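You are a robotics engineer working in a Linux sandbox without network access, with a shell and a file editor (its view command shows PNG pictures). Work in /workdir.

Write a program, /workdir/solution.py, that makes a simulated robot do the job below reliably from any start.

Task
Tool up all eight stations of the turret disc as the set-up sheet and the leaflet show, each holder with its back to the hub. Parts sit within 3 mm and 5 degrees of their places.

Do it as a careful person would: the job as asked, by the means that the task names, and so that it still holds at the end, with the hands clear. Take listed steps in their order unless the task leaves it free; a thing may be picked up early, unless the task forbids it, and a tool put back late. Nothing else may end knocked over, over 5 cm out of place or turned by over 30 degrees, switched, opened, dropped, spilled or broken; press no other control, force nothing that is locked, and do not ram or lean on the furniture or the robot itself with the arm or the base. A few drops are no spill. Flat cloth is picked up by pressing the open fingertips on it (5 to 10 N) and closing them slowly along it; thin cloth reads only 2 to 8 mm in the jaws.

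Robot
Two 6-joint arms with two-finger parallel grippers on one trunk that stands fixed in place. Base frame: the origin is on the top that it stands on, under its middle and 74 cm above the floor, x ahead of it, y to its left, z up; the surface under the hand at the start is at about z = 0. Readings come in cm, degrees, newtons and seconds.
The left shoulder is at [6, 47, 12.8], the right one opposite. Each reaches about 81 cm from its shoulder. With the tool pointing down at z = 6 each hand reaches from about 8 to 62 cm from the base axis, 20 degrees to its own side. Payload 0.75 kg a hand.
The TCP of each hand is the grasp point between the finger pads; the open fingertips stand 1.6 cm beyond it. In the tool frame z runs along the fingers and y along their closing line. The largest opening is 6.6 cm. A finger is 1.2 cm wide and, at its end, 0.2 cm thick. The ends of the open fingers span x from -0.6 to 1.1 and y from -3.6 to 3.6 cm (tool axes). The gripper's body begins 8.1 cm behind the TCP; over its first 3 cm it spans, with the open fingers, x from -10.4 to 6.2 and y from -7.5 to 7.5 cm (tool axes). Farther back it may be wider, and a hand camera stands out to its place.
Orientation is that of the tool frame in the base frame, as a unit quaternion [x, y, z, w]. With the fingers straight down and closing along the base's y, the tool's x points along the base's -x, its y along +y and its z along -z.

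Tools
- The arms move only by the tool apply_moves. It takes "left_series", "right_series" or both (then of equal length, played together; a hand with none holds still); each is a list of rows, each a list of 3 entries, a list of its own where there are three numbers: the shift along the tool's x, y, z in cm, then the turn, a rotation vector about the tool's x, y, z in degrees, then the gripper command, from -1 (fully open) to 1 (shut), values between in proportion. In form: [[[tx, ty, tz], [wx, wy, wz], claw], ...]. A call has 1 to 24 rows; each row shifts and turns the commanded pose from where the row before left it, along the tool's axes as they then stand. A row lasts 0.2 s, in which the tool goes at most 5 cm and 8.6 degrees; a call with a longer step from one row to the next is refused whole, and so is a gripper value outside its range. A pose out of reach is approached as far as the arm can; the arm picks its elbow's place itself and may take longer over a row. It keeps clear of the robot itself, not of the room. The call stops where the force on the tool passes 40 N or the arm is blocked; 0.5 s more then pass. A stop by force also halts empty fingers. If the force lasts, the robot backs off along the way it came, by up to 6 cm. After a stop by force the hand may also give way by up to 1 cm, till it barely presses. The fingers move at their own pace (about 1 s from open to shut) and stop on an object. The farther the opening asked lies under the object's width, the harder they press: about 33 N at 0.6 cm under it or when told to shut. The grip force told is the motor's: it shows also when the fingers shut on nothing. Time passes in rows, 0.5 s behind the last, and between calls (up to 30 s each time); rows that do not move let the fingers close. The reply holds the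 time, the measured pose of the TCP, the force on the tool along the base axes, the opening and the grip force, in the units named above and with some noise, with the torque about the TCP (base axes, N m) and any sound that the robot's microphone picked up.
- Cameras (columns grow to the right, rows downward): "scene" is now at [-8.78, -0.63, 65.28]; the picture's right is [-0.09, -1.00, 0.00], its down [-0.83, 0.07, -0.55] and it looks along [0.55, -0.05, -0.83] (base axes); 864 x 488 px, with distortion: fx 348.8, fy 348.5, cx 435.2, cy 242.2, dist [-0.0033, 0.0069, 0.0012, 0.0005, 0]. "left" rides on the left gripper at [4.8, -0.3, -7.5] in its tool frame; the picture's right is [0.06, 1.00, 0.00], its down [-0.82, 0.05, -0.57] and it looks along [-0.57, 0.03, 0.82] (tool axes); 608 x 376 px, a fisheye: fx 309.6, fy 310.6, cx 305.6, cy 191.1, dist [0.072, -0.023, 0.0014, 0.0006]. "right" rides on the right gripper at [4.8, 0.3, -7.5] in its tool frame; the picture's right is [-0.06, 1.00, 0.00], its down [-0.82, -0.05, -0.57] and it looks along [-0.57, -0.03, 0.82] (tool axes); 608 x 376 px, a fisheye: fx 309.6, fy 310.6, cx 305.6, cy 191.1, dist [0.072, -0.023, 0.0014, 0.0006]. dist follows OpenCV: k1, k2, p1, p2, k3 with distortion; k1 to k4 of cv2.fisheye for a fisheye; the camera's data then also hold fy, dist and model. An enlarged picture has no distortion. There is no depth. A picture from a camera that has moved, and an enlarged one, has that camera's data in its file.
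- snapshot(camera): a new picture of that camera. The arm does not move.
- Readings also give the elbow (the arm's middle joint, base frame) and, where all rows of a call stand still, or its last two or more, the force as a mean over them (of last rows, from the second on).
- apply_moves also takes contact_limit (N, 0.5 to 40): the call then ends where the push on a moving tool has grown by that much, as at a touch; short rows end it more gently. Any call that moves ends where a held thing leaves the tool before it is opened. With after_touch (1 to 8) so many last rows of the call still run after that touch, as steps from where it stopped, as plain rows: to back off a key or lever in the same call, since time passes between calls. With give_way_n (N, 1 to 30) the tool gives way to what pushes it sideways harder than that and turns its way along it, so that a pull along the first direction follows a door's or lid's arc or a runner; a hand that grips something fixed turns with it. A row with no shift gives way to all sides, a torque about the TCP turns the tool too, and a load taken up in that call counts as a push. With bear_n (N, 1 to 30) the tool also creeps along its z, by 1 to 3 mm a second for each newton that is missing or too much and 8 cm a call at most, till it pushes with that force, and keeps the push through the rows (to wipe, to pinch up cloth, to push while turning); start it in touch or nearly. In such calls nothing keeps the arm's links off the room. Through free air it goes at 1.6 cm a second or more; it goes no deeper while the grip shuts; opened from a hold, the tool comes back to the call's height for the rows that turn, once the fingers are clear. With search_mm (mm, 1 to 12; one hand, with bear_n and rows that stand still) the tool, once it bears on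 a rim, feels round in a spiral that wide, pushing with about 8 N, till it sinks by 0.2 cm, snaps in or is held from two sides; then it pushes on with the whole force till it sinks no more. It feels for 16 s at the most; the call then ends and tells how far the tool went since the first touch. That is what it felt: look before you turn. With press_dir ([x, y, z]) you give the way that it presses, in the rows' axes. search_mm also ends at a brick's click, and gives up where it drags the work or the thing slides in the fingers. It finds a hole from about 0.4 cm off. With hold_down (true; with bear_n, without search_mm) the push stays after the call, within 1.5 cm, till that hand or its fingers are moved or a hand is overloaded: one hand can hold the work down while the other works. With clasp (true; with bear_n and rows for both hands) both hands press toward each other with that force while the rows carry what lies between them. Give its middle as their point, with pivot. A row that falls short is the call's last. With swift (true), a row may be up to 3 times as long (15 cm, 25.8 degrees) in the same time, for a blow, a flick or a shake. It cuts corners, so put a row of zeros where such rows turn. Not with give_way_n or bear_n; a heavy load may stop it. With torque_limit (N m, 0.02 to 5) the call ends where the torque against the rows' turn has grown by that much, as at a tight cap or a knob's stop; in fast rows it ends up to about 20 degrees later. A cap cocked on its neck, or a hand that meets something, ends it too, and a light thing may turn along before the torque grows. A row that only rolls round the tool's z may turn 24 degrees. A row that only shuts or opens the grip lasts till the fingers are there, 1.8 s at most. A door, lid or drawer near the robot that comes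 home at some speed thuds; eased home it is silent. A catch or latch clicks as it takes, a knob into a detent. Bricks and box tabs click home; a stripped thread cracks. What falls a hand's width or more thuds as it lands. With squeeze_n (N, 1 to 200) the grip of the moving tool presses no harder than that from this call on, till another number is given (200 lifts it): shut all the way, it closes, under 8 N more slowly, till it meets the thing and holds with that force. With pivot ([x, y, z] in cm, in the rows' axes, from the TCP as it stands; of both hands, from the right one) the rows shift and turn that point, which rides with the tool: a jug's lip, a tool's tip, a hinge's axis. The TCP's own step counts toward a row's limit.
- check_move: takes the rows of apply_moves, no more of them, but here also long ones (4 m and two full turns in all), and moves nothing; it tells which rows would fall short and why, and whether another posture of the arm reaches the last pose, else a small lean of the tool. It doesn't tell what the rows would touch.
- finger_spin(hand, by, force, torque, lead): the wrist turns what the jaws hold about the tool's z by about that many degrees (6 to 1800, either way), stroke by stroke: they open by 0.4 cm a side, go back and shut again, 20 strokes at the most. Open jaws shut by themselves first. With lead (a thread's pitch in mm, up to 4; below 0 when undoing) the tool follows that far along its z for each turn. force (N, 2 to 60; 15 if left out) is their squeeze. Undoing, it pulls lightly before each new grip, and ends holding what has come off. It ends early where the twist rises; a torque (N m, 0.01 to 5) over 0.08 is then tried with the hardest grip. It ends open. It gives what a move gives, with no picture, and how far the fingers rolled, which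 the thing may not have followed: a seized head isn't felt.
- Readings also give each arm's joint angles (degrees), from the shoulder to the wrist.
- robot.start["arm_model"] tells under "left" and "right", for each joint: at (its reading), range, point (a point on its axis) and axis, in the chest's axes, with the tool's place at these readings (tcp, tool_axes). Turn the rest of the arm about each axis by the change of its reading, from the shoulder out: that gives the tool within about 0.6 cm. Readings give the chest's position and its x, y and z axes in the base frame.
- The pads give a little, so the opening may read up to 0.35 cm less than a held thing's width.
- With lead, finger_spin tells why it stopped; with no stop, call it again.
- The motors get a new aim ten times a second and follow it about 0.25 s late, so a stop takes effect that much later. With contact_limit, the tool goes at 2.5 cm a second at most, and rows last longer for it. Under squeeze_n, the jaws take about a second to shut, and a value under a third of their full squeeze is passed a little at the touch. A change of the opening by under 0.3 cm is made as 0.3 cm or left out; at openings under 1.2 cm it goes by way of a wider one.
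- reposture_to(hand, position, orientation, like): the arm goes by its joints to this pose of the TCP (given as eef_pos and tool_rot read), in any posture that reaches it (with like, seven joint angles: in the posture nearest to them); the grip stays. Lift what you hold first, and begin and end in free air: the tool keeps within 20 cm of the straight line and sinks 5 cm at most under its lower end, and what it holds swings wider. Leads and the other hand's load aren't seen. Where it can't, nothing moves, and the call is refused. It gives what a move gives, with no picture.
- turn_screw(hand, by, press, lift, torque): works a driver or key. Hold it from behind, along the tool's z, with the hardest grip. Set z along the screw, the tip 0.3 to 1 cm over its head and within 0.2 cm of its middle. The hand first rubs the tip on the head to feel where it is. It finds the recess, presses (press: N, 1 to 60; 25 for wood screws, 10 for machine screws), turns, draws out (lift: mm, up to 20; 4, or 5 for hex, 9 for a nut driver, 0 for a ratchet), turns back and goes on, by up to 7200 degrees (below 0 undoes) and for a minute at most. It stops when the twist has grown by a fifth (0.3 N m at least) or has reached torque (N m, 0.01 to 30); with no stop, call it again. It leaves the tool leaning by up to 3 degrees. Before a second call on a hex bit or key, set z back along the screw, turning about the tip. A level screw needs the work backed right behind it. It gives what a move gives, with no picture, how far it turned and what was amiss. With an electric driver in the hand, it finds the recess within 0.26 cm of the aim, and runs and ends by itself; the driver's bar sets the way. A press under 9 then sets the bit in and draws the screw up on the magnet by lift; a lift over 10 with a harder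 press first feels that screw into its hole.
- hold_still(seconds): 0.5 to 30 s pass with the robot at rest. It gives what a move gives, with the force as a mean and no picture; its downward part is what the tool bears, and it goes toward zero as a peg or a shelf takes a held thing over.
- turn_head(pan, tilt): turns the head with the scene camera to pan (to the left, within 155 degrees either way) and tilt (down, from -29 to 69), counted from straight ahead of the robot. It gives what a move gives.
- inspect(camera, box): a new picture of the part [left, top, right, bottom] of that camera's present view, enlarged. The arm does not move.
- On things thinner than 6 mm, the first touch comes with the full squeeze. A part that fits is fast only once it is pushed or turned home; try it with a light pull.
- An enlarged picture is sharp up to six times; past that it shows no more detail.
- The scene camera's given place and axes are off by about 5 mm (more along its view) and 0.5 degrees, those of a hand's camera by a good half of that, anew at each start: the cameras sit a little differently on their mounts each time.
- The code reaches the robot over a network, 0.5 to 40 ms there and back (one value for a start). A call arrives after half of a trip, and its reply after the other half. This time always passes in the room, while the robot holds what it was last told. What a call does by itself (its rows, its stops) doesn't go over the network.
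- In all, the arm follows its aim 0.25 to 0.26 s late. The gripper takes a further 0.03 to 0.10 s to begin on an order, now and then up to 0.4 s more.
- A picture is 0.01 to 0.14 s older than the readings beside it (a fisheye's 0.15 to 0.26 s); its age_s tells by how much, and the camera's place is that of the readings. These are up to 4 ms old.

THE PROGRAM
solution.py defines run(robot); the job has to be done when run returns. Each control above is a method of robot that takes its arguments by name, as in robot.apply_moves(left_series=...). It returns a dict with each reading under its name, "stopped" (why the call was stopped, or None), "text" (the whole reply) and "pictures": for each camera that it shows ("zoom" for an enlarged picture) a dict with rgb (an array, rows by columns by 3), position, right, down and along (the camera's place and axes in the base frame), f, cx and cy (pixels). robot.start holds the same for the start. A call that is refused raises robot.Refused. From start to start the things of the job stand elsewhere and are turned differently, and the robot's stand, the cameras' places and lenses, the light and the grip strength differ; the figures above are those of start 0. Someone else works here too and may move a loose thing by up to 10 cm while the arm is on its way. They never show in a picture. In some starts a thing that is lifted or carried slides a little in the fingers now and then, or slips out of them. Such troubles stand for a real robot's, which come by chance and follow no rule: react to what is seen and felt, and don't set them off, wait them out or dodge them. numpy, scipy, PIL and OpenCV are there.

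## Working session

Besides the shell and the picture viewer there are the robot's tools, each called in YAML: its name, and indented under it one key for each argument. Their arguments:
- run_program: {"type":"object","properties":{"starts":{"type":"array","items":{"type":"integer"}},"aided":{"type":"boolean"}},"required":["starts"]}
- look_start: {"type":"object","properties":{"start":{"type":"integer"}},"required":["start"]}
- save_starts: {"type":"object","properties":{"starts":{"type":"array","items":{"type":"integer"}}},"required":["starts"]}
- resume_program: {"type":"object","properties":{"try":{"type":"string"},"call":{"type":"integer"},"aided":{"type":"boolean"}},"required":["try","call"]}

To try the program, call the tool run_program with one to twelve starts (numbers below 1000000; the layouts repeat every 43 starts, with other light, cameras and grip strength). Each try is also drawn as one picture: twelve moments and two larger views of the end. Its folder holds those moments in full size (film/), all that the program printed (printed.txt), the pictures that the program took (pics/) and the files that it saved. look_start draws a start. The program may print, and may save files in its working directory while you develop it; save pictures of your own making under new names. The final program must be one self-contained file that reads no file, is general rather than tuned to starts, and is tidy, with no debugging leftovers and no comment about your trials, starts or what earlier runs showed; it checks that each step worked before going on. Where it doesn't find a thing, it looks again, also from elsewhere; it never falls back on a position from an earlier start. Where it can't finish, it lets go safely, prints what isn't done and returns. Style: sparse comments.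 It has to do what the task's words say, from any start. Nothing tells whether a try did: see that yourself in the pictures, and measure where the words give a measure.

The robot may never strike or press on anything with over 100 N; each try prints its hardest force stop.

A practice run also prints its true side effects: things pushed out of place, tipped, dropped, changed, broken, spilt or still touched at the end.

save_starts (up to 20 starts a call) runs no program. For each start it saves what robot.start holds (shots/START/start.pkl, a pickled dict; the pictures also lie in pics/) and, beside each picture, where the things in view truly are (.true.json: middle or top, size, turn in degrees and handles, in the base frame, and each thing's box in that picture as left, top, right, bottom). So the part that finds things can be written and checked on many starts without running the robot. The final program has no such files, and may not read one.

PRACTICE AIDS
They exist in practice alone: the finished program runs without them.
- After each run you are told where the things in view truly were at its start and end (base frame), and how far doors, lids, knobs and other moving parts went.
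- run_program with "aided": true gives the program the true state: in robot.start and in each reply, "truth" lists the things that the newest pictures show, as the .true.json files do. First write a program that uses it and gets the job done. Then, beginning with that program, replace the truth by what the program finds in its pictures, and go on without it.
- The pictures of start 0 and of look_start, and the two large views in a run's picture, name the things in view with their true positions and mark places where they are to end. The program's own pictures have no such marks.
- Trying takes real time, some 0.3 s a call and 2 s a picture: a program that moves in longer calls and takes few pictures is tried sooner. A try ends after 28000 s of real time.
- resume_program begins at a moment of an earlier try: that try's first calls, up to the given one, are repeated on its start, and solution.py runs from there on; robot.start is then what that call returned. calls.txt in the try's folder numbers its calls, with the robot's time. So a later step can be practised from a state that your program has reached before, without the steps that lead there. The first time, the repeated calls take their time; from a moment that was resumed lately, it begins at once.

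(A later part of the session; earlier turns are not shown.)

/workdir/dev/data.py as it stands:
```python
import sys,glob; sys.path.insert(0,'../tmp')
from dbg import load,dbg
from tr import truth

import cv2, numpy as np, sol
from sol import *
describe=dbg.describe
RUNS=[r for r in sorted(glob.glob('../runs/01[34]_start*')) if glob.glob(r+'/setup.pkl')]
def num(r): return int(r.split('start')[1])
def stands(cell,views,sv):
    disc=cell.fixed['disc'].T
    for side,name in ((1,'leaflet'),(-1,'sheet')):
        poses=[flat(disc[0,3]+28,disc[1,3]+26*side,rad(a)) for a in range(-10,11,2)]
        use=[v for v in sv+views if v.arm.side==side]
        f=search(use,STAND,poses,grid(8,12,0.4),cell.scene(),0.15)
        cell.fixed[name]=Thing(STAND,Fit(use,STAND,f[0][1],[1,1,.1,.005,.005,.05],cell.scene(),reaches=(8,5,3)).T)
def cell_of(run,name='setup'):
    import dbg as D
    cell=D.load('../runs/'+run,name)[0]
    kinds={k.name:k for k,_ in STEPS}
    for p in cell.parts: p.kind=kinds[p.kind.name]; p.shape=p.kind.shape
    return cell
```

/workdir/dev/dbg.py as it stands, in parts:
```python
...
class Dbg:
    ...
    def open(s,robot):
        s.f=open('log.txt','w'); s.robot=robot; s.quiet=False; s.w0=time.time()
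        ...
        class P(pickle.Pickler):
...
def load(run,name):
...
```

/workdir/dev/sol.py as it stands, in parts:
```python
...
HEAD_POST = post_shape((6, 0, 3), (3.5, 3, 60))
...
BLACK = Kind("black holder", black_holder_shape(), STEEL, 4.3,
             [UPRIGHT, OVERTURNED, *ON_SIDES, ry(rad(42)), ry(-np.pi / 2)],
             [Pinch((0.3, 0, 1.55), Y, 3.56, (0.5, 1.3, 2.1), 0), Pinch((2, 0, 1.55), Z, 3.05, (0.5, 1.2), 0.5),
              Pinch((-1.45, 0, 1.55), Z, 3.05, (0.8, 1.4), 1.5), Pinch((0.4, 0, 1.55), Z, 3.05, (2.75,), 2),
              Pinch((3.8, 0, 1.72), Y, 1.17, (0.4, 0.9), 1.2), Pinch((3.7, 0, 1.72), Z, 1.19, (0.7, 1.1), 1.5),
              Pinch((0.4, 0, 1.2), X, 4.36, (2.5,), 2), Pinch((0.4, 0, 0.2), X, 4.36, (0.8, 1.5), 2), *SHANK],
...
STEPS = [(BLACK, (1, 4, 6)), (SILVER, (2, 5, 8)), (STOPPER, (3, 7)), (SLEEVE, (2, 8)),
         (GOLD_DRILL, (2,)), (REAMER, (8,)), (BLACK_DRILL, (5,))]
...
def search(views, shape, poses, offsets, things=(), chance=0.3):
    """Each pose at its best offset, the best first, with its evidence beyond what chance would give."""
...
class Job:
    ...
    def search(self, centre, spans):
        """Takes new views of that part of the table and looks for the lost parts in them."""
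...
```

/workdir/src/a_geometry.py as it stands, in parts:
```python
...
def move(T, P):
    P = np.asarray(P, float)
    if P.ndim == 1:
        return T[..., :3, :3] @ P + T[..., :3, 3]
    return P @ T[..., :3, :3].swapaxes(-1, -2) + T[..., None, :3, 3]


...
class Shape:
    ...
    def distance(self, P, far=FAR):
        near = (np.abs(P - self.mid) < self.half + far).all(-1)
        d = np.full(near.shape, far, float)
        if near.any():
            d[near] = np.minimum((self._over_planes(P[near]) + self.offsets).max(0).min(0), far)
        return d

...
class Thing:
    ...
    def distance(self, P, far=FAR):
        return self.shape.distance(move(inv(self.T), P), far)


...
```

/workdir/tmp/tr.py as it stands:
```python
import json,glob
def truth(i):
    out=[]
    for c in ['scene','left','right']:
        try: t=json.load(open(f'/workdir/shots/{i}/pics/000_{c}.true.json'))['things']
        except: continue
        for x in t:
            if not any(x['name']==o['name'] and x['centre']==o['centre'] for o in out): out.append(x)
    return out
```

```bash
cd /workdir && grep -v NOTE runs/041_start315/log.txt | sed 's/  */ /g; s/\[ /[/g; s/ \]/]/g' | awk '/c209 p46/,/c272 p55/' | cut -c1-210
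```

```text
[297 c209 p46] see held 0.71 71 d[0.01 -0.01 -0.06][0.4 0.7 0.4] 46.6 true black [15.4, -0.2, 14.6] y-106.0 t47
[297 c209 p46] PLAN black holder 4 at [15.5 -0. 14.3], leaning 47, turned -107 cost 0.3 right
[302 c212 p47] see held 0.68 66 d[0.43 0.02 0.35][0.1 7.8 -0.5] 7.8 true black [40.1, -13.8, 11.5] y-44.0 t8
[302 c213 p48] see place 0.65 142 d[0.1 -0.04 0.13][-0.3 -0.3 -0.1]
[303 c214 p48] glide 1 [-0.1 0.05 0.02] [-0.01 -0.1 0.12]
[304 c215 p48] glide 0.65 [0.02 0.07 0.06] [0.23 0.02 0.31]
[305 c216 p48] glide 0.3 [-0.11 -0.03 -0.1] [-0.03 0.07 -0.33]
[306 c217 p48] glide 0 [0.03 0.09 0.17] [0.24 -0.35 -0.02]
[307 c218 p48] glide 0.6 [0.02 0.16 0.13] [-0.14 0.23 0.05]
[308 c219 p48] glide 0.3 [0. -0.02 -0.12] [-0.11 0.08 -0.15]
[309 c220 p48] glide 0 [0.12 0.12 0.21] [0.49 -0.46 0.15]
[310 c221 p48] glide 0.6 [0.03 0.01 -0.21] [-0.16 -0.02 -0.14]
[311 c222 p48] glide 0.3 [-0.15 -0.17 -0.08] [-0.31 0.26 0.29]
[312 c223 p48] glide 0 [0.13 0.16 0.21] [0.5 -0.32 -0.09]
[313 c224 p48] slide 0 1 [0.33 -0.23 3.09] [0.59 -0.23 -0.5] [6.9 2.9 8.3]
[314 c225 p48] slide 0 1 [0.42 -0.3 2.99] [0.63 -0.38 -0.64] [3.9 0.3 9.]
[316 c226 p48] slide 4 1 [0.39 -0.43 2.88] [0.21 -0.02 -0.94] [3.4 0.1 7.5]
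[317 c227 p48] slide 8 1 [0.24 -0.42 1.62] [-0.94 0.62 -0.96] [3.9 1.3 3.3]
[320 c228 p48] slide 4 5 [0.22 -0.41 1.54] [0.12 -0.02 -0.79] [9.1 4.6 1.9]
[322 c229 p48] slide 8 5 [0.32 -0.38 1.43] [0.11 -0.17 -0.56] [-6.1 -7.1 8.5]
[324 c230 p48] slide 12 5 [0.29 -0.4 1.09] [-0.02 -0.11 -0.66] [-4.9 -4.3 10.4]
[327 c231 p48] slide 12 5 [0.24 -0.4 0.41] [-0.35 0.27 -0.6] [-5.9 -5.6 7.8]
[329 c232 p48] slide 8 5 [0.27 -0.37 0.3] [0.07 -0.07 -0.37] [-7.5 -7.1 9.6]
[329 c232 p48] push (0, 0) 0.1
[329 c233 p49] see held 0.68 54 d[-0.99 0. -1.7][0.4 -11.4 -0.2] 11.0 true black [40.3, -13.4, 8.8] y-46.0 t11
[329 c234 p50] see place 0.65 80 d[0.15 -0.1 0.14][-0. -0.2 -0.1]
[329 c234 p50] in hole 2.05 11.2
[330 c235 p50] slide 0 1 [-0.42 0.18 -2.74] [-0.2 0.31 0.12] [2.1 3.8 -12.1]
[332 c236 p50] slide 0 1 [-0.51 0.16 -2.7] [-0.64 0.42 -0.27] [-4.4 1.3 -19.6]
[334 c237 p50] slide 4 5 [-0.43 0.21 -2.69] [-0.1 0.66 -0.09] [12.1 11.6 -7.6]
[335 c238 p50] slide 8 1 [-0.46 0.25 -2.63] [-0.1 0.66 -0.09] [-2.8 1.3 -21.9]
[337 c239 p50] STOP right [35.1 31.1 71.8 18.9 85. -101.] time_s: 337.0
left_eef_pos: [31.48, 51.73, 35.99]
left_tool_rot: [-0.083, 0.942, 0.03, 0.323]
left_wrist_force: [-0.2, 0.5, 1.5]
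left_moment: [-0.03, 0.03, -0.04]
left_finger_gap: 4.49
left_grasp_force: 0.0
left_joint angles: [-10.6, -38.4, 0.0, 105.3, 0.1, 75.2, -0.5]
left_elbow: [-7.7, 44.41, 40.01]
right_eef_pos: [41.03, -14.55, 10.0]
right_tool_rot: [0.903, -0.392, -0.173, -0.031]
right_wrist_force: [1.1, 1.7, -4.3]
right_moment: [-0.16, 0.14, 0.01]
right_finger_gap: 1.02
right_grasp_force: 23.5
right_joint angles: [35.1, 31.1, 0.0, 71.8, 18.8, 85.0, -101.0]
right_elbow: [22.8, -35.2, 35.4]
right joints allow a turn about the tool's z of: [270.0, -70.0]
chest position: [-0.0, 0.0, 12.79]
chest axes: [[1.0, 0.0, -0.0001], [0.0, 1.0, 0.0], [0.0001, 0.0, 1.0]]
stops so far: 1, the hardest at 47 N
stopped in row 6 (right hand): the force on the tool passed its limit at 47 N (the readings
[337 c239 p50] TROUBLE the right arm stopped: stopped in row 6 (right hand): the force on the tool passed its limit at 47 N (the readings are from after the stop); the commanded pose is now the measured one 
[340 c243 p51] see held 0.72 45 d[0.86 0.21 1.07][-0.1 15.2 -0.3] 5.1 true black [39.8, -13.0, 8.9] y-49.0 t5
[341 c244 p51] STOP right [35.5 31.2 71.1 17.9 85.6 -99.2] time_s: 341.1
left_eef_pos: [31.56, 51.68, 35.99]
left_tool_rot: [-0.083, 0.943, 0.028, 0.322]
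left_wrist_force: [-1.8, -0.2, -1.9]
left_moment: [-0.03, -0.17, -0.02]
left_finger_gap: 4.49
left_grasp_force: 0.1
left_joint angles: [-10.6, -38.2, 0.0, 105.2, 0.3, 75.3, -0.5]
left_elbow: [-7.6, 44.51, 40.09]
right_eef_pos: [41.03, -14.49, 10.11]
right_tool_rot: [0.901, -0.4, -0.167, -0.023]
right_wrist_force: [3.4, 2.8, -0.8]
right_moment: [-0.16, 0.14, 0.02]
right_finger_gap: 1.02
right_grasp_force: 24.3
right_joint angles: [35.5, 31.3, 0.0, 71.0, 17.8, 85.7, -99.3]
right_elbow: [22.81, -35.0, 35.32]
right joints allow a turn about the tool's z of: [270.0, -70.0]
chest position: [-0.0, 0.0, 12.79]
chest axes: [[1.0, 0.0, -0.0001], [0.0, 1.0, 0.0], [0.0001, 0.0, 1.0]]
stops so far: 2, the hardest at 51 N
stopped in row 4 (right hand): the force on the tool passed its limit at 51 N (the read
[341 c244 p51] costs [4, 6] [[5.8, 6.1], [10.1, 10.7]]
[341 c244 p51] PLAN black holder 4 at [39.7 -13.2 9.1], leaning 5, turned -46 cost 10.1 right > left w3.0 lean94 c0.5
[346 c246 p51] STOP right [32.9 27.4 79.6 25.7 78.9 -91.8] time_s: 345.7
left_eef_pos: [31.55, 51.68, 35.99]
left_tool_rot: [-0.083, 0.943, 0.028, 0.322]
left_wrist_force: [-1.5, -0.9, -1.3]
left_moment: [-0.02, -0.16, -0.04]
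left_finger_gap: 4.49
left_grasp_force: 0.0
left_joint angles: [-10.6, -38.2, 0.0, 105.1, 0.3, 75.4, -0.5]
left_elbow: [-7.6, 44.51, 40.09]
right_eef_pos: [40.25, -14.73, 9.88]
right_tool_rot: [0.837, -0.5, -0.213, -0.062]
right_wrist_force: [-8.1, -4.1, -3.1]
right_moment: [0.22, -0.18, -0.16]
right_finger_gap: 1.02
right_grasp_force: 24.1
right_joint angles: [32.9, 27.5, 0.0, 79.5, 25.7, 79.0, -91.9]
right_elbow: [22.1, -36.6, 36.71]
right joints allow a turn about the tool's z of: [260.0, -80.0]
chest position: [-0.0, 0.0, 12.79]
chest axes: [[1.0, 0.0, 0.0], [0.0, 1.0, 0.0], [0.0, 0.0, 1.0]]
stops so far: 3, the hardest at 51 N
stopped in row 5 (right hand): the force on the tool passed its limit at 40 N (the readings a
[346 c246 p51] TROUBLE the right arm stopped: stopped in row 5 (right hand): the force on the tool passed its limit at 40 N (the readings are from after the stop); the commanded pose is now the measured one 
[348 c250 p52] see held 0.69 47 d[0.65 -0.01 -0.][-0.4 6.5 -0.2] 7.5 true black [39.6, -13.2, 9.0] y-60.0 t5
[350 c251 p52] STOP right [33.8 27.6 78.3 23.6 80.1 -91.] time_s: 349.8
left_eef_pos: [31.55, 51.67, 35.93]
left_tool_rot: [-0.083, 0.943, 0.028, 0.322]
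left_wrist_force: [0.0, 0.4, 0.1]
left_moment: [-0.02, -0.12, -0.05]
left_finger_gap: 4.49
left_grasp_force: 0.0
left_joint angles: [-10.6, -38.2, 0.0, 105.2, 0.3, 75.3, -0.5]
left_elbow: [-7.6, 44.51, 40.09]
right_eef_pos: [40.18, -14.68, 10.07]
right_tool_rot: [0.845, -0.494, -0.2, -0.05]
right_wrist_force: [3.4, 2.6, -4.7]
right_moment: [-0.01, 0.07, 0.06]
right_finger_gap: 1.02
right_grasp_force: 24.4
right_joint angles: [33.7, 27.7, 0.0, 78.3, 23.6, 80.1, -91.1]
right_elbow: [22.02, -36.31, 36.6]
right joints allow a turn about the tool's z of: [260.0, -80.0]
chest position: [-0.0, 0.0, 12.79]
chest axes: [[1.0, 0.0, -0.0001], [0.0, 1.0, 0.0], [0.0001, 0.0, 1.0]]
stops so far: 4, the hardest at 51 N
stopped in row 4 (right hand): the force on the tool passed its limit at 50 N (the readings
[350 c251 p52] costs [4, 6] [[5.8, 6.1], [10.1, 11.1]]
[350 c251 p52] PLAN black holder 4 at [39.5 -13.4 9.1], leaning 8, turned -60 cost 10.1 right > left w3.0 lean95 c0.5
[354 c253 p52] STOP right [33.8 27.7 77.9 23.2 81.1 -88.2] time_s: 353.6
left_eef_pos: [31.55, 51.67, 35.92]
left_tool_rot: [-0.083, 0.943, 0.028, 0.322]
left_wrist_force: [-1.1, 0.3, 1.6]
left_moment: [-0.01, -0.09, -0.03]
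left_finger_gap: 4.49
left_grasp_force: 0.0
left_joint angles: [-10.6, -38.2, 0.0, 105.2, 0.3, 75.3, -0.5]
left_elbow: [-7.6, 44.51, 40.09]
right_eef_pos: [40.06, -14.8, 10.2]
right_tool_rot: [0.835, -0.511, -0.201, -0.039]
right_wrist_force: [-0.9, -1.2, 0.8]
right_moment: [0.07, 0.29, -0.03]
right_finger_gap: 1.09
right_grasp_force: 24.0
right_joint angles: [33.8, 27.7, 0.0, 78.0, 23.2, 81.0, -88.3]
right_elbow: [22.02, -36.31, 36.6]
right joints allow a turn about the tool's z of: [260.0, -80.0]
chest position: [-0.0, 0.0, 12.79]
chest axes: [[1.0, -0.0001, 0.0], [0.0001, 1.0, 0.0], [0.0, 0.0, 1.0]]
stops so far: 5, the hardest at 51 N
stopped in row 4 (right hand): the force on the tool passed its limit at 43 N (the readi
[354 c253 p52] TROUBLE the right arm stopped: stopped in row 4 (right hand): the force on the tool passed its limit at 43 N (the readings are from after the stop); the commanded pose is now the measured one 
[356 c257 p53] see held 0.57 55 d[0. -0.02 0.02][0.6 -1. 0.2] 9.5 true black [39.4, -13.2, 9.1] y-63.0 t6
[358 c258 p53] STOP right [34.6 27.8 76.9 21.4 82. -86.6] time_s: 357.8
left_eef_pos: [31.54, 51.67, 35.92]
left_tool_rot: [-0.083, 0.943, 0.028, 0.321]
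left_wrist_force: [0.3, 0.9, -0.5]
left_moment: [-0.04, -0.06, 0.0]
left_finger_gap: 4.49
left_grasp_force: 0.1
left_joint angles: [-10.6, -38.2, 0.0, 105.2, 0.3, 75.3, -0.5]
left_elbow: [-7.6, 44.51, 40.09]
right_eef_pos: [39.97, -14.75, 10.44]
right_tool_rot: [0.837, -0.513, -0.189, -0.028]
right_wrist_force: [3.8, 2.7, -3.7]
right_moment: [-0.1, 0.01, 0.02]
right_finger_gap: 1.16
right_grasp_force: 24.1
right_joint angles: [34.7, 27.8, 0.0, 76.9, 21.3, 82.0, -86.6]
right_elbow: [21.8, -36.0, 36.62]
right joints allow a turn about the tool's z of: [260.0, -80.0]
chest position: [-0.0, 0.0, 12.79]
chest axes: [[1.0, 0.0, -0.0001], [0.0, 1.0, 0.0], [0.0001, 0.0, 1.0]]
stops so far: 6, the hardest at 52 N
stopped in row 5 (right hand): the force on the tool passed its limit at 52 N (the readings
[358 c258 p53] costs [4, 6] [[5.8, 6.1], [10.1, 11.1]]
[358 c258 p53] PLAN black holder 4 at [39.3 -13.6 9.3], leaning 9, turned -60 cost 10.1 right > left w3.0 lean95 c0.5
[362 c260 p53] STOP right [35.2 27.9 76.2 20.3 83. -84.2] time_s: 361.6
left_eef_pos: [31.54, 51.67, 35.92]
left_tool_rot: [-0.083, 0.943, 0.028, 0.321]
left_wrist_force: [-0.6, 1.1, 0.2]
left_moment: [0.01, -0.04, 0.0]
left_finger_gap: 4.49
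left_grasp_force: 0.1
left_joint angles: [-10.6, -38.2, 0.0, 105.2, 0.3, 75.3, -0.5]
left_elbow: [-7.6, 44.51, 40.09]
right_eef_pos: [39.84, -14.72, 10.59]
right_tool_rot: [0.832, -0.524, -0.183, -0.017]
right_wrist_force: [1.0, 1.2, -4.2]
right_moment: [0.02, 0.09, -0.02]
right_finger_gap: 1.16
right_grasp_force: 23.8
right_joint angles: [35.2, 27.9, 0.0, 76.2, 20.3, 82.9, -84.1]
right_elbow: [21.8, -35.9, 36.49]
right joints allow a turn about the tool's z of: [260.0, -90.0]
chest position: [-0.0, 0.0, 12.79]
chest axes: [[1.0, 0.0, -0.0001], [0.0, 1.0, 0.0], [0.0001, 0.0, 1.0]]
stops so far: 7, the hardest at 52 N
stopped in row 4 (right hand): the force on the tool passed its limit at 51 N (the readings
[362 c260 p53] TROUBLE the right arm stopped: stopped in row 4 (right hand): the force on the tool passed its limit at 51 N (the readings are from after the stop); the commanded pose is now the measured one 
[364 c264 p54] see held 0.51 68 d[0.02 -0.01 0.01][0.5 -0.4 -0.] 12.3 true black [39.3, -13.2, 9.3] y-65.0 t8
[364 c264 p54] see held 0.51 68 d[0.02 -0.01 0.01][0.5 -0.4 -0.] 12.3 true black [39.3, -13.2, 9.3] y-65.0 t8
[366 c265 p54] STOP right [35.7 27.8 75.7 19.4 83.7 -81.7] time_s: 366.0
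left_eef_pos: [31.54, 51.66, 35.87]
left_tool_rot: [-0.083, 0.943, 0.028, 0.321]
left_wrist_force: [1.2, 0.6, 1.4]
left_moment: [-0.03, -0.01, 0.04]
left_finger_gap: 4.49
left_grasp_force: 0.1
left_joint angles: [-10.6, -38.2, 0.0, 105.3, 0.3, 75.3, -0.5]
left_elbow: [-7.6, 44.51, 40.09]
right_eef_pos: [39.65, -14.72, 10.78]
right_tool_rot: [0.825, -0.536, -0.177, -0.007]
right_wrist_force: [-0.7, -0.1, -3.9]
right_moment: [0.09, 0.13, -0.05]
right_finger_gap: 1.22
right_grasp_force: 24.0
right_joint angles: [35.7, 27.9, 0.0, 75.6, 19.3, 83.8, -81.6]
right_elbow: [21.69, -35.69, 36.49]
right joints allow a turn about the tool's z of: [250.0, -90.0]
chest position: [-0.0, 0.0, 12.79]
chest axes: [[1.0, 0.0, -0.0001], [0.0, 1.0, 0.0], [0.0001, 0.0, 1.0]]
stops so far: 8, the hardest at 52 N
stopped in row 5 (right hand): the force on the tool passed its limit at 46 N (the rea
[366 c265 p54] costs [4, 6] [[5.8, 6.1], [10.1, 11.1]]
[366 c265 p54] PLAN black holder 4 at [39.1 -13.6 9.6], leaning 12, turned -62 cost 10.1 right > left w3.0 lean95 c0.5
[370 c267 p54] STOP right [36.3 28.1 74.9 18.2 84.5 -79.4] time_s: 369.8
left_eef_pos: [31.54, 51.66, 35.85]
left_tool_rot: [-0.083, 0.943, 0.028, 0.321]
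left_wrist_force: [0.1, 0.4, 0.6]
left_moment: [0.02, 0.04, -0.02]
left_finger_gap: 4.49
left_grasp_force: 0.1
left_joint angles: [-10.6, -38.2, 0.0, 105.4, 0.3, 75.3, -0.5]
left_elbow: [-7.6, 44.51, 40.09]
right_eef_pos: [39.61, -14.63, 10.92]
right_tool_rot: [0.82, -0.546, -0.169, 0.002]
right_wrist_force: [6.2, 5.1, 0.9]
right_moment: [0.07, 0.16, -0.02]
right_finger_gap: 1.22
right_grasp_force: 24.3
right_joint angles: [36.3, 28.1, 0.0, 74.8, 18.2, 84.5, -79.3]
right_elbow: [21.61, -35.5, 36.51]
right joints allow a turn about the tool's z of: [250.0, -90.0]
chest position: [-0.0, 0.0, 12.79]
chest axes: [[1.0, -0.0001, 0.0], [0.0001, 1.0, 0.0], [0.0, 0.0, 1.0]]
stops so far: 9, the hardest at 52 N
stopped in row 3 (right hand): the force on the tool passed its limit at 51 N (the readings a
[370 c267 p54] TROUBLE the right arm stopped: stopped in row 3 (right hand): the force on the tool passed its limit at 51 N (the readings are from after the stop); the commanded pose is now the measured one 
[372 c271 p55] see held 0.47 66 d[-0.02 0. -0.05][0.5 -1. -0.1] 14.4 true black [39.1, -13.1, 9.5] y-66.0 t10
[372 c271 p55] see held 0.47 66 d[-0.02 0. -0.05][0.5 -1. -0.1] 14.4 true black [39.1, -13.1, 9.5] y-66.0 t10
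[374 c272 p55] STOP right [37. 28.1 74.1 17. 85.7 -77.3] time_s: 374.3
```

```bash
cd /workdir && cat > tmp/stat_put.py <<'EOF'
import glob,re,collections,sys
import numpy as np
rows=[]
for f in sorted(glob.glob('/workdir/runs/0[2-9]*_start*/log.txt')):
    run=f.split('/')[-2]
    if int(run[:3])<int(sys.argv[1]): continue
    w=None;cur=None
    for l in open(f):
        m=re.search(r'\]\s+grip ([\d.]+) ',l)
        if m: w=float(m.group(1))
        m=re.search(r'PLAN (\w+ ?\w*) (\d|None) .* cost ([\d.]+) (left|right)\s*$',l)
        if 'PLAN' in l: cur=None
        if m:
            cur=dict(run=run,kind=m.group(1),st=m.group(2),w=w,push=[],maxp=0,stop=0,slides=0,glides=0); rows.append(cur)
        if cur is None: continue
        m=re.search(r'push \(.*\) (-?[\d.]+)',l)
        if m: cur['push'].append(float(m.group(1)))
        m=re.search(r'slide (\d+) ',l)
        if m: cur['maxp']=max(cur['maxp'],int(m.group(1))); cur['slides']+=1
        if 'glide' in l: cur['glides']+=1
        if 'STOP' in l: cur['stop']+=1
g=collections.defaultdict(list)
for r in rows:
    if r['push']: g[(r['kind'],r['w'])].append(r)
for k in sorted(g):
    v=g[k]
    print(k,len(v),'multi',sum(len(r['push'])>1 for r in v),'hard(>=8)',sum(r['maxp']>=8 for r in v),'hard(>=12)',sum(r['maxp']>=12 for r in v),'stops',sum(r['stop']>0 for r in v),'glides>4',sum(r['glides']>4 for r in v),'glides>7',sum(r['glides']>7 for r in v))
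for r in rows:
    if r['push'] and (r['maxp']>=12 or len(r['push'])>1 or r['stop']): print(r)
EOF
python3 tmp/stat_put.py 30 | cut -c1-170
```

```text
('black drill', 2.0) 70 multi 0 hard(>=8) 66 hard(>=12) 0 stops 0 glides>4 33 glides>7 21
('black holder', 1.17) 29 multi 0 hard(>=8) 13 hard(>=12) 1 stops 1 glides>4 15 glides>7 9
('black holder', 3.56) 209 multi 2 hard(>=8) 140 hard(>=12) 0 stops 0 glides>4 113 glides>7 71
('brass sleeve', 2.7) 143 multi 1 hard(>=8) 113 hard(>=12) 12 stops 0 glides>4 55 glides>7 28
('gold drill', 1.2) 71 multi 2 hard(>=8) 63 hard(>=12) 2 stops 0 glides>4 27 glides>7 16
('reamer', 1.2) 70 multi 0 hard(>=8) 69 hard(>=12) 0 stops 0 glides>4 35 glides>7 20
('red stopper', 3.0) 146 multi 0 hard(>=8) 138 hard(>=12) 4 stops 0 glides>4 82 glides>7 41
('silver holder', 3.58) 152 multi 0 hard(>=8) 104 hard(>=12) 2 stops 0 glides>4 67 glides>7 31
('silver holder', 4.48) 73 multi 0 hard(>=8) 41 hard(>=12) 1 stops 0 glides>4 36 glides>7 20
{'run': '030_start19', 'kind': 'silver holder', 'st': '5', 'w': 3.58, 'push': [0.18], 'maxp': 16, 'stop': 0, 'slides': 9, 'glides': 7}
{'run': '030_start19', 'kind': 'brass sleeve', 'st': '8', 'w': 2.7, 'push': [0.22], 'maxp': 16, 'stop': 0, 'slides': 9, 'glides': 10}
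{'run': '030_start21', 'kind': 'brass sleeve', 'st': '8', 'w': 2.7, 'push': [0.24], 'maxp': 16, 'stop': 0, 'slides': 11, 'glides': 7}
{'run': '030_start40', 'kind': 'brass sleeve', 'st': '8', 'w': 2.7, 'push': [0.22], 'maxp': 16, 'stop': 0, 'slides': 9, 'glides': 4}
{'run': '031_start45', 'kind': 'brass sleeve', 'st': '8', 'w': 2.7, 'push': [2.47, 0.36], 'maxp': 16, 'stop': 0, 'slides': 13, 'glides': 14}
{'run': '031_start59', 'kind': 'red stopper', 'st': '7', 'w': 3.0, 'push': [0.18], 'maxp': 16, 'stop': 0, 'slides': 11, 'glides': 7}
{'run': '031_start69', 'kind': 'brass sleeve', 'st': '8', 'w': 2.7, 'push': [0.23], 'maxp': 16, 'stop': 0, 'slides': 9, 'glides': 4}
{'run': '031_start69', 'kind': 'gold drill', 'st': '2', 'w': 1.2, 'push': [2.34], 'maxp': 16, 'stop': 0, 'slides': 14, 'glides': 10}
{'run': '033_start51', 'kind': 'red stopper', 'st': '3', 'w': 3.0, 'push': [0.15], 'maxp': 16, 'stop': 0, 'slides': 9, 'glides': 4}
{'run': '033_start55', 'kind': 'red stopper', 'st': '7', 'w': 3.0, 'push': [0.19], 'maxp': 16, 'stop': 0, 'slides': 10, 'glides': 4}
{'run': '033_start63', 'kind': 'silver holder', 'st': '2', 'w': 3.58, 'push': [0.42], 'maxp': 16, 'stop': 0, 'slides': 10, 'glides': 4}
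{'run': '034_start60', 'kind': 'brass sleeve', 'st': '8', 'w': 2.7, 'push': [0.23], 'maxp': 16, 'stop': 0, 'slides': 10, 'glides': 4}
{'run': '034_start65', 'kind': 'silver holder', 'st': '2', 'w': 4.48, 'push': [0.33], 'maxp': 16, 'stop': 0, 'slides': 10, 'glides': 7}
{'run': '035_start71', 'kind': 'brass sleeve', 'st': '8', 'w': 2.7, 'push': [0.42], 'maxp': 16, 'stop': 0, 'slides': 15, 'glides': 4}
{'run': '036_start48', 'kind': 'red stopper', 'st': '7', 'w': 3.0, 'push': [0.19], 'maxp': 16, 'stop': 0, 'slides': 12, 'glides': 10}
{'run': '036_start74', 'kind': 'brass sleeve', 'st': '8', 'w': 2.7, 'push': [0.22], 'maxp': 16, 'stop': 0, 'slides': 9, 'glides': 4}
{'run': '038_start214', 'kind': 'brass sleeve', 'st': '8', 'w': 2.7, 'push': [0.19], 'maxp': 12, 'stop': 0, 'slides': 8, 'glides': 4}
{'run': '038_start215', 'kind': 'brass sleeve', 'st': '8', 'w': 2.7, 'push': [0.32], 'maxp': 16, 'stop': 0, 'slides': 9, 'glides': 10}
{'run': '040_start301', 'kind': 'black holder', 'st': '1', 'w': 3.56, 'push': [2.71, -0.05], 'maxp': 8, 'stop': 0, 'slides': 15, 'glides': 11}
{'run': '040_start305', 'kind': 'gold drill', 'st': '2', 'w': 1.2, 'push': [3.6, -0.11], 'maxp': 16, 'stop': 0, 'slides': 16, 'glides': 11}
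{'run': '040_start308', 'kind': 'gold drill', 'st': '2', 'w': 1.2, 'push': [-0.01, -0.04], 'maxp': 8, 'stop': 0, 'slides': 29, 'glides': 11}
{'run': '041_start305', 'kind': 'black holder', 'st': '4', 'w': 3.56, 'push': [0.05, 0.02], 'maxp': 8, 'stop': 0, 'slides': 27, 'glides': 14}
{'run': '041_start314', 'kind': 'brass sleeve', 'st': '8', 'w': 2.7, 'push': [0.29], 'maxp': 16, 'stop': 0, 'slides': 9, 'glides': 4}
{'run': '041_start315', 'kind': 'black holder', 'st': '4', 'w': 1.17, 'push': [0.1], 'maxp': 12, 'stop': 2, 'slides': 13, 'glides': 10}
{'run': '041_start318', 'kind': 'brass sleeve', 'st': '8', 'w': 2.7, 'push': [0.2], 'maxp': 16, 'stop': 0, 'slides': 10, 'glides': 10}
```

```bash
cd /workdir && cat > tmp/stat_put2.py <<'EOF'
import glob,re,collections,sys
import numpy as np
rows=[]
num=lambda s:[float(x) for x in s.split()]
for f in sorted(glob.glob('/workdir/runs/0[2-9]*_start*/log.txt')):
    run=f.split('/')[-2]
    if int(run[:3])<int(sys.argv[1]): continue
    w=None;cur=None
    for l in open(f):
        m=re.search(r'\]\s+grip ([\d.]+) ',l)
        if m: w=float(m.group(1))
        m=re.search(r'PLAN (\w+ ?\w*) (\d|None) .* cost ([\d.]+) (left|right)\s*$',l)
        if 'PLAN' in l: cur=None
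        if m:
            cur=dict(run=run,kind=m.group(1),st=m.group(2),w=w,held=[],lat=[],push=[]); rows.append(cur)
        if cur is None: continue
        m=re.search(r'see held [\d.]+ \d+ d\[(.*?)\]\[(.*?)\]',l)
        if m: cur['held'].append(round(float(np.linalg.norm(num(m.group(2)))),1))
        m=re.search(r'slide \d+ \d \[(.*?)\]',l)
        if m and not cur['push']: cur['lat'].append(round(float(np.hypot(*num(m.group(1))[:2])),2))
        m=re.search(r'push \(.*\) (-?[\d.]+)',l)
        if m: cur['push'].append(float(m.group(1)))
rows=[r for r in rows if r['push']]
for r in rows:
    if r['w']==1.17: print(r['run'],r['st'],r['held'],r['lat'],r['push'])
g=collections.defaultdict(list)
for r in rows: g[(r['kind'],r['w'])].append(r['held'][0])
for k in sorted(g): v=np.array(g[k]); print(k,len(v),'>3:',(v>3).sum(),'>5:',(v>5).sum(),'>10:',(v>10).sum())
EOF
python3 tmp/stat_put2.py 30 | cut -c1-170
```

```text
030_start11 4 [0.1, 0.3] [0.09, 0.05, 0.09, 0.08, 0.07, 0.04] [-0.11]
030_start11 1 [0.7, 0.1] [0.04, 0.04, 0.07, 0.03, 0.04] [-0.11]
031_start49 4 [2.4, 0.3] [0.11, 0.09, 0.14, 0.15, 0.13, 0.13, 0.13, 0.15, 0.13] [-0.16]
031_start49 1 [1.5, 0.3] [0.03, 0.05, 0.05, 0.02, 0.03, 0.03, 0.01, 0.02, 0.02] [-0.09]
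033_start51 4 [0.1, 1.1] [0.08, 0.08, 0.05, 0.07, 0.03, 0.03] [-0.1]
033_start51 1 [5.4, 0.4] [0.09, 0.12, 0.12, 0.11, 0.1, 0.1, 0.09] [-0.1]
035_start76 4 [0.8, 0.5] [0.03, 0.05, 0.02, 0.03, 0.01, 0.01, 0.02, 0.02] [-0.07]
035_start78 4 [0.3, 0.3] [0.03, 0.03, 0.01, 0.05, 0.06, 0.04, 0.04, 0.05, 0.04] [-0.14]
036_start129 4 [0.3, 0.4] [0.09, 0.09, 0.03, 0.07, 0.04, 0.04, 0.01] [-0.11]
036_start46 4 [0.1, 0.4] [0.04, 0.01, 0.06, 0.05, 0.06, 0.07, 0.06, 0.04] [-0.13]
036_start82 4 [1.0, 0.1] [0.07, 0.06, 0.05, 0.03, 0.02, 0.03, 0.03] [-0.11]
036_start84 4 [0.1, 0.1] [0.09, 0.07, 0.09, 0.1, 0.06] [-0.12]
038_start211 4 [0.5, 0.3] [0.06, 0.1, 0.08, 0.09, 0.1, 0.08, 0.09, 0.06, 0.07] [-0.09]
038_start213 4 [0.3, 0.8] [0.16, 0.12, 0.1, 0.14, 0.13, 0.06] [-0.17]
038_start215 4 [1.2, 0.3] [0.04, 0.05, 0.05, 0.05, 0.05, 0.05, 0.04, 0.06] [-0.09]
038_start218 4 [0.5, 0.3] [0.06, 0.04, 0.05, 0.02, 0.04, 0.05, 0.03, 0.03, 0.01] [-0.14]
038_start221 4 [0.2, 0.6] [0.08, 0.12, 0.12, 0.14, 0.12, 0.12, 0.09] [-0.23]
038_start221 1 [0.2, 0.2] [0.08, 0.06, 0.06, 0.07, 0.09, 0.08, 0.08, 0.08] [-0.07]
040_start301 4 [0.4, 0.3] [0.06, 0.01, 0.04, 0.02, 0.02, 0.01, 0.02] [-0.12]
040_start304 4 [0.0, 0.5] [0.05, 0.06, 0.05, 0.08, 0.07] [-0.11]
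040_start307 4 [0.0, 0.6] [0.17, 0.16, 0.17, 0.14, 0.13, 0.11] [-0.16]
040_start307 1 [0.4, 0.2] [0.08, 0.04, 0.03, 0.01, 0.03, 0.04, 0.04, 0.04] [-0.06]
040_start309 1 [1.5, 0.5] [0.13, 0.13, 0.16, 0.13, 0.11, 0.1, 0.07] [-0.17]
040_start309 4 [0.4, 0.0] [0.15, 0.12, 0.12, 0.11, 0.08, 0.1, 0.11, 0.1, 0.1] [-0.07]
040_start312 4 [0.7, 2.4] [0.11, 0.1, 0.11, 0.11, 0.1, 0.1, 0.06] [-0.2]
041_start306 1 [0.1, 0.1] [0.18, 0.04, 0.07, 0.05, 0.04, 0.04, 0.03, 0.01] [-0.1]
041_start312 4 [0.8, 0.7] [0.08, 0.04, 0.04, 0.08, 0.05, 0.02, 0.01] [-0.13]
041_start312 1 [0.3, 0.4] [0.05, 0.04, 0.05, 0.03, 0.06, 0.05, 0.06, 0.06] [-0.09]
041_start315 4 [7.8, 11.4, 15.2] [0.4, 0.52, 0.58, 0.48, 0.47, 0.5, 0.49, 0.47, 0.46] [0.1]
('black drill', 2.0) 70 >3: 0 >5: 0 >10: 0
('black holder', 1.17) 29 >3: 2 >5: 2 >10: 0
('black holder', 3.56) 209 >3: 8 >5: 3 >10: 0
('brass sleeve', 2.7) 143 >3: 1 >5: 0 >10: 0
('gold drill', 1.2) 71 >3: 0 >5: 0 >10: 0
('reamer', 1.2) 70 >3: 0 >5: 0 >10: 0
('red stopper', 3.0) 146 >3: 1 >5: 0 >10: 0
('silver holder', 3.58) 152 >3: 5 >5: 1 >10: 0
('silver holder', 4.48) 73 >3: 3 >5: 0 >10: 0
```

```bash
cd /workdir && ls runs/041_start303 | head -30; ls runs/041_start303 | grep -i "loose" | tail -8; cat dev/t_d.py | head -30; grep -n "def draw" -A14 dev/dbg.py
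```

```text
calls.txt
film
film.png
find108.pkl
find134.pkl
find144.pkl
find170.pkl
find182.pkl
find208.pkl
find41.pkl
find58.pkl
find72.pkl
find95.pkl
log.txt
ov
pics
printed.txt
rec.pkl
setup.pkl
sol_used.py
solution.py
study111.pkl
study137.pkl
study147.pkl
study173.pkl
study185.pkl
study211.pkl
study44.pkl
study61.pkl
study75.pkl
from data import *
import dbg as D, time
kinds={k.name:k for k,_ in STEPS}
for run,name,kind,place in (('040_start303','find102',BLACK,[35.4,19.8,1.1]),('040_start312','find129',SILVER,[54.4,-6.9,3.2])):
    cell,views=D.load('../runs/'+run,name)
    for p in cell.parts: p.kind=kinds[p.kind.name]; p.shape=p.kind.shape
    part=min((p for p in cell.parts if p.T is not None),key=lambda p:norm(p.centre-place))
    t=time.time(); m=Finder(cell,views,[part]).match_anyhow(kind,part.centre); print(run,round(m.worth,1),describe(kind,m.T),round(time.time()-t))
43:    def draw(s,label,view,*items):
44-        if not s.f: return
45-        import cv2
46-        k=400/view.size.max(); im=cv2.resize(view.rgb[:,:,::-1],None,fx=k,fy=k,interpolation=cv2.INTER_AREA)
47-        for (shape,T),c in zip(items,((0,255,0),(0,255,255),(255,0,255))):
48-            for p in view.edges(shape,T)[1]: cv2.circle(im,tuple(int(x) for x in ((p+.5)*k-.5).round()),0,c,-1)
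49-        os.makedirs('ov',exist_ok=True); cv2.imwrite(f'ov/{view.index:03d}_{label}.png',im)
50-        s.rec.append(('view',label,view.index,view.arm.name,view.q,view.gap,view.T,view.f,view.centre,view.grain,[T for _,T in items]))
51-    def dump(s,name,*obj):
52-        if not s.f: return
53-        class P(pickle.Pickler):
54-            def persistent_id(self,o):
55-                if o is s.robot: return 'robot'
56-                if isinstance(o,np.ndarray) and o.ndim==3 and o.size>200000: return 'big'
57-                return None
```

```bash
cd /workdir/dev && cat > t_e.py <<'EOF'
from data import *
import dbg as D, time, pickle
kinds={k.name:k for k,_ in STEPS}
cell,views,i=D.load('../runs/041_start303','study111')
for p in cell.parts: p.kind=kinds[p.kind.name]; p.shape=p.kind.shape
rec=pickle.load(open('../runs/041_start303/rec.pkl','rb'))
for r in rec:
    if r[0]=='view' and r[1]=='loose' and r[2] in (111,112,137,138):
        T=r[-1][0]; print(r[2],describe(BLACK,T)); P=move(T,BLACK.shape.skin)
        print(P[:,2].min(),{n:round(float(t.distance(P).min()),2) for n,t in cell.fixed.items()})
EOF
python3 t_e.py; ls ../runs/041_start303/ov | grep "11[12]"
```

```text
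112 at [7.1 5.8 1.9], leaning 89, turned -108
0.15259545553160314 {'post': -1.0, 'left': 3.0, 'right': 3.0, 'disc': 3.0, 'holder rack': 3.0, 'tool rack': 3.0, 'left stand': 3.0, 'right stand': 3.0}
138 at [7.  5.8 1.9], leaning 89, turned -109
0.09949606255923538 {'post': -1.05, 'left': 3.0, 'right': 3.0, 'disc': 3.0, 'holder rack': 3.0, 'tool rack': 3.0, 'left stand': 3.0, 'right stand': 3.0}
112_loose.png
```

View /workdir/runs/041_start303/ov/112_loose.png

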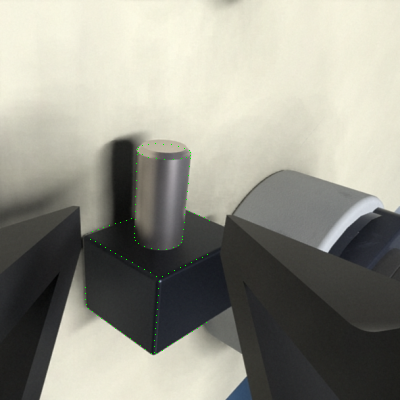

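```bash
cd /workdir && ls runs/041_start303/pics | sed -n '215,232p'; python3 - <<'EOF'
import sys; sys.path.insert(0,'/workdir/dev')
from sol import *
print(HEAD_POST.skin[:16].round(1))
EOF
```

```text
527_zoom.json
527_zoom.png
530_zoom.json
530_zoom.png
533_zoom.json
533_zoom.png
537_zoom.json
537_zoom.png
541_zoom.json
541_zoom.png
544_zoom.json
544_zoom.png
547_zoom.json
547_zoom.png
553_zoom.json
553_zoom.png
560_zoom.json
560_zoom.png
[[ 5.5  2.3  0. ]
 [ 2.3  5.5  0. ]
 [-2.3  5.5  0. ]
 [-5.5  2.3  0. ]
 [-5.5 -2.3  0. ]
 [-2.3 -5.5  0. ]
 [ 2.3 -5.5  0. ]
 [ 5.5 -2.3  0. ]
 [ 5.5  2.3  3. ]
 [ 2.3  5.5  3. ]
 [-2.3  5.5  3. ]
 [-5.5  2.3  3. ]
 [-5.5 -2.3  3. ]
 [-2.3 -5.5  3. ]
 [ 2.3 -5.5  3. ]
 [ 5.5 -2.3  3. ]]
```

```bash
cd /workdir && cat tmp/montage.py | head -30; grep -n "studied" runs/041_start317/log.txt | tail -2 | cut -c1-60; grep -n "studied" runs/041_start311/log.txt | tail -2 | cut -c1-60; python3 - <<'EOF'
import glob,cv2,numpy as np
ims=[]
for r,ps in (('041_start317',(282,283,284)),('041_start311',(405,406,407))):
    fs=sorted(glob.glob(f'/workdir/runs/{r}/pics/*_zoom.png'),key=lambda f:int(f.split('/')[-1].split('_')[0]))
    print(len(fs))
    ims.append(np.hstack([cv2.resize(cv2.imread(f),(380,380)) for f in fs[-3:]]))
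cv2.imwrite('/workdir/tmp/m1.png',np.vstack(ims))
EOF
```

```text
import sys, glob, cv2, numpy as np
d, lo, hi, out = sys.argv[1], int(sys.argv[2]), int(sys.argv[3]), sys.argv[4]
w = int(sys.argv[5]) if len(sys.argv) > 5 else 320
fs = sorted(glob.glob(d + '/pics/*_zoom.png'))
fs = [f for f in fs if lo <= int(f.split('/')[-1].split('_')[0]) <= hi]
h = w * 3 // 4
cols = 1600 // w
tiles = []
for f in fs:
    im = cv2.imread(f); s = min(w / im.shape[1], h / im.shape[0])
    im = cv2.resize(im, None, fx=s, fy=s, interpolation=cv2.INTER_AREA)
    t = np.zeros((h, w, 3), np.uint8); t[:im.shape[0], :im.shape[1]] = im[:h, :w]
    cv2.putText(t, f.split('/')[-1].split('_')[0], (3, 16), 0, 0.55, (0, 255, 255), 2)
    tiles.append(t)
while len(tiles) % cols: tiles.append(np.zeros((h, w, 3), np.uint8))
cv2.imwrite(out, np.vstack([np.hstack(tiles[i:i + cols]) for i in range(0, len(tiles), cols)]))
print(len(fs))
816:[1766 c1239 p271] studied red stopper 3 25 at [39.9 -1.9
852:[1848 c1291 p285] studied red stopper 3 18 at [40.  -2. 
1624:[2702 c1813 p397] studied brass sleeve 3 21 at [36.1 18
1664:[2749 c1850 p408] studied brass sleeve 3 26 at [36.1 18
285
408
```

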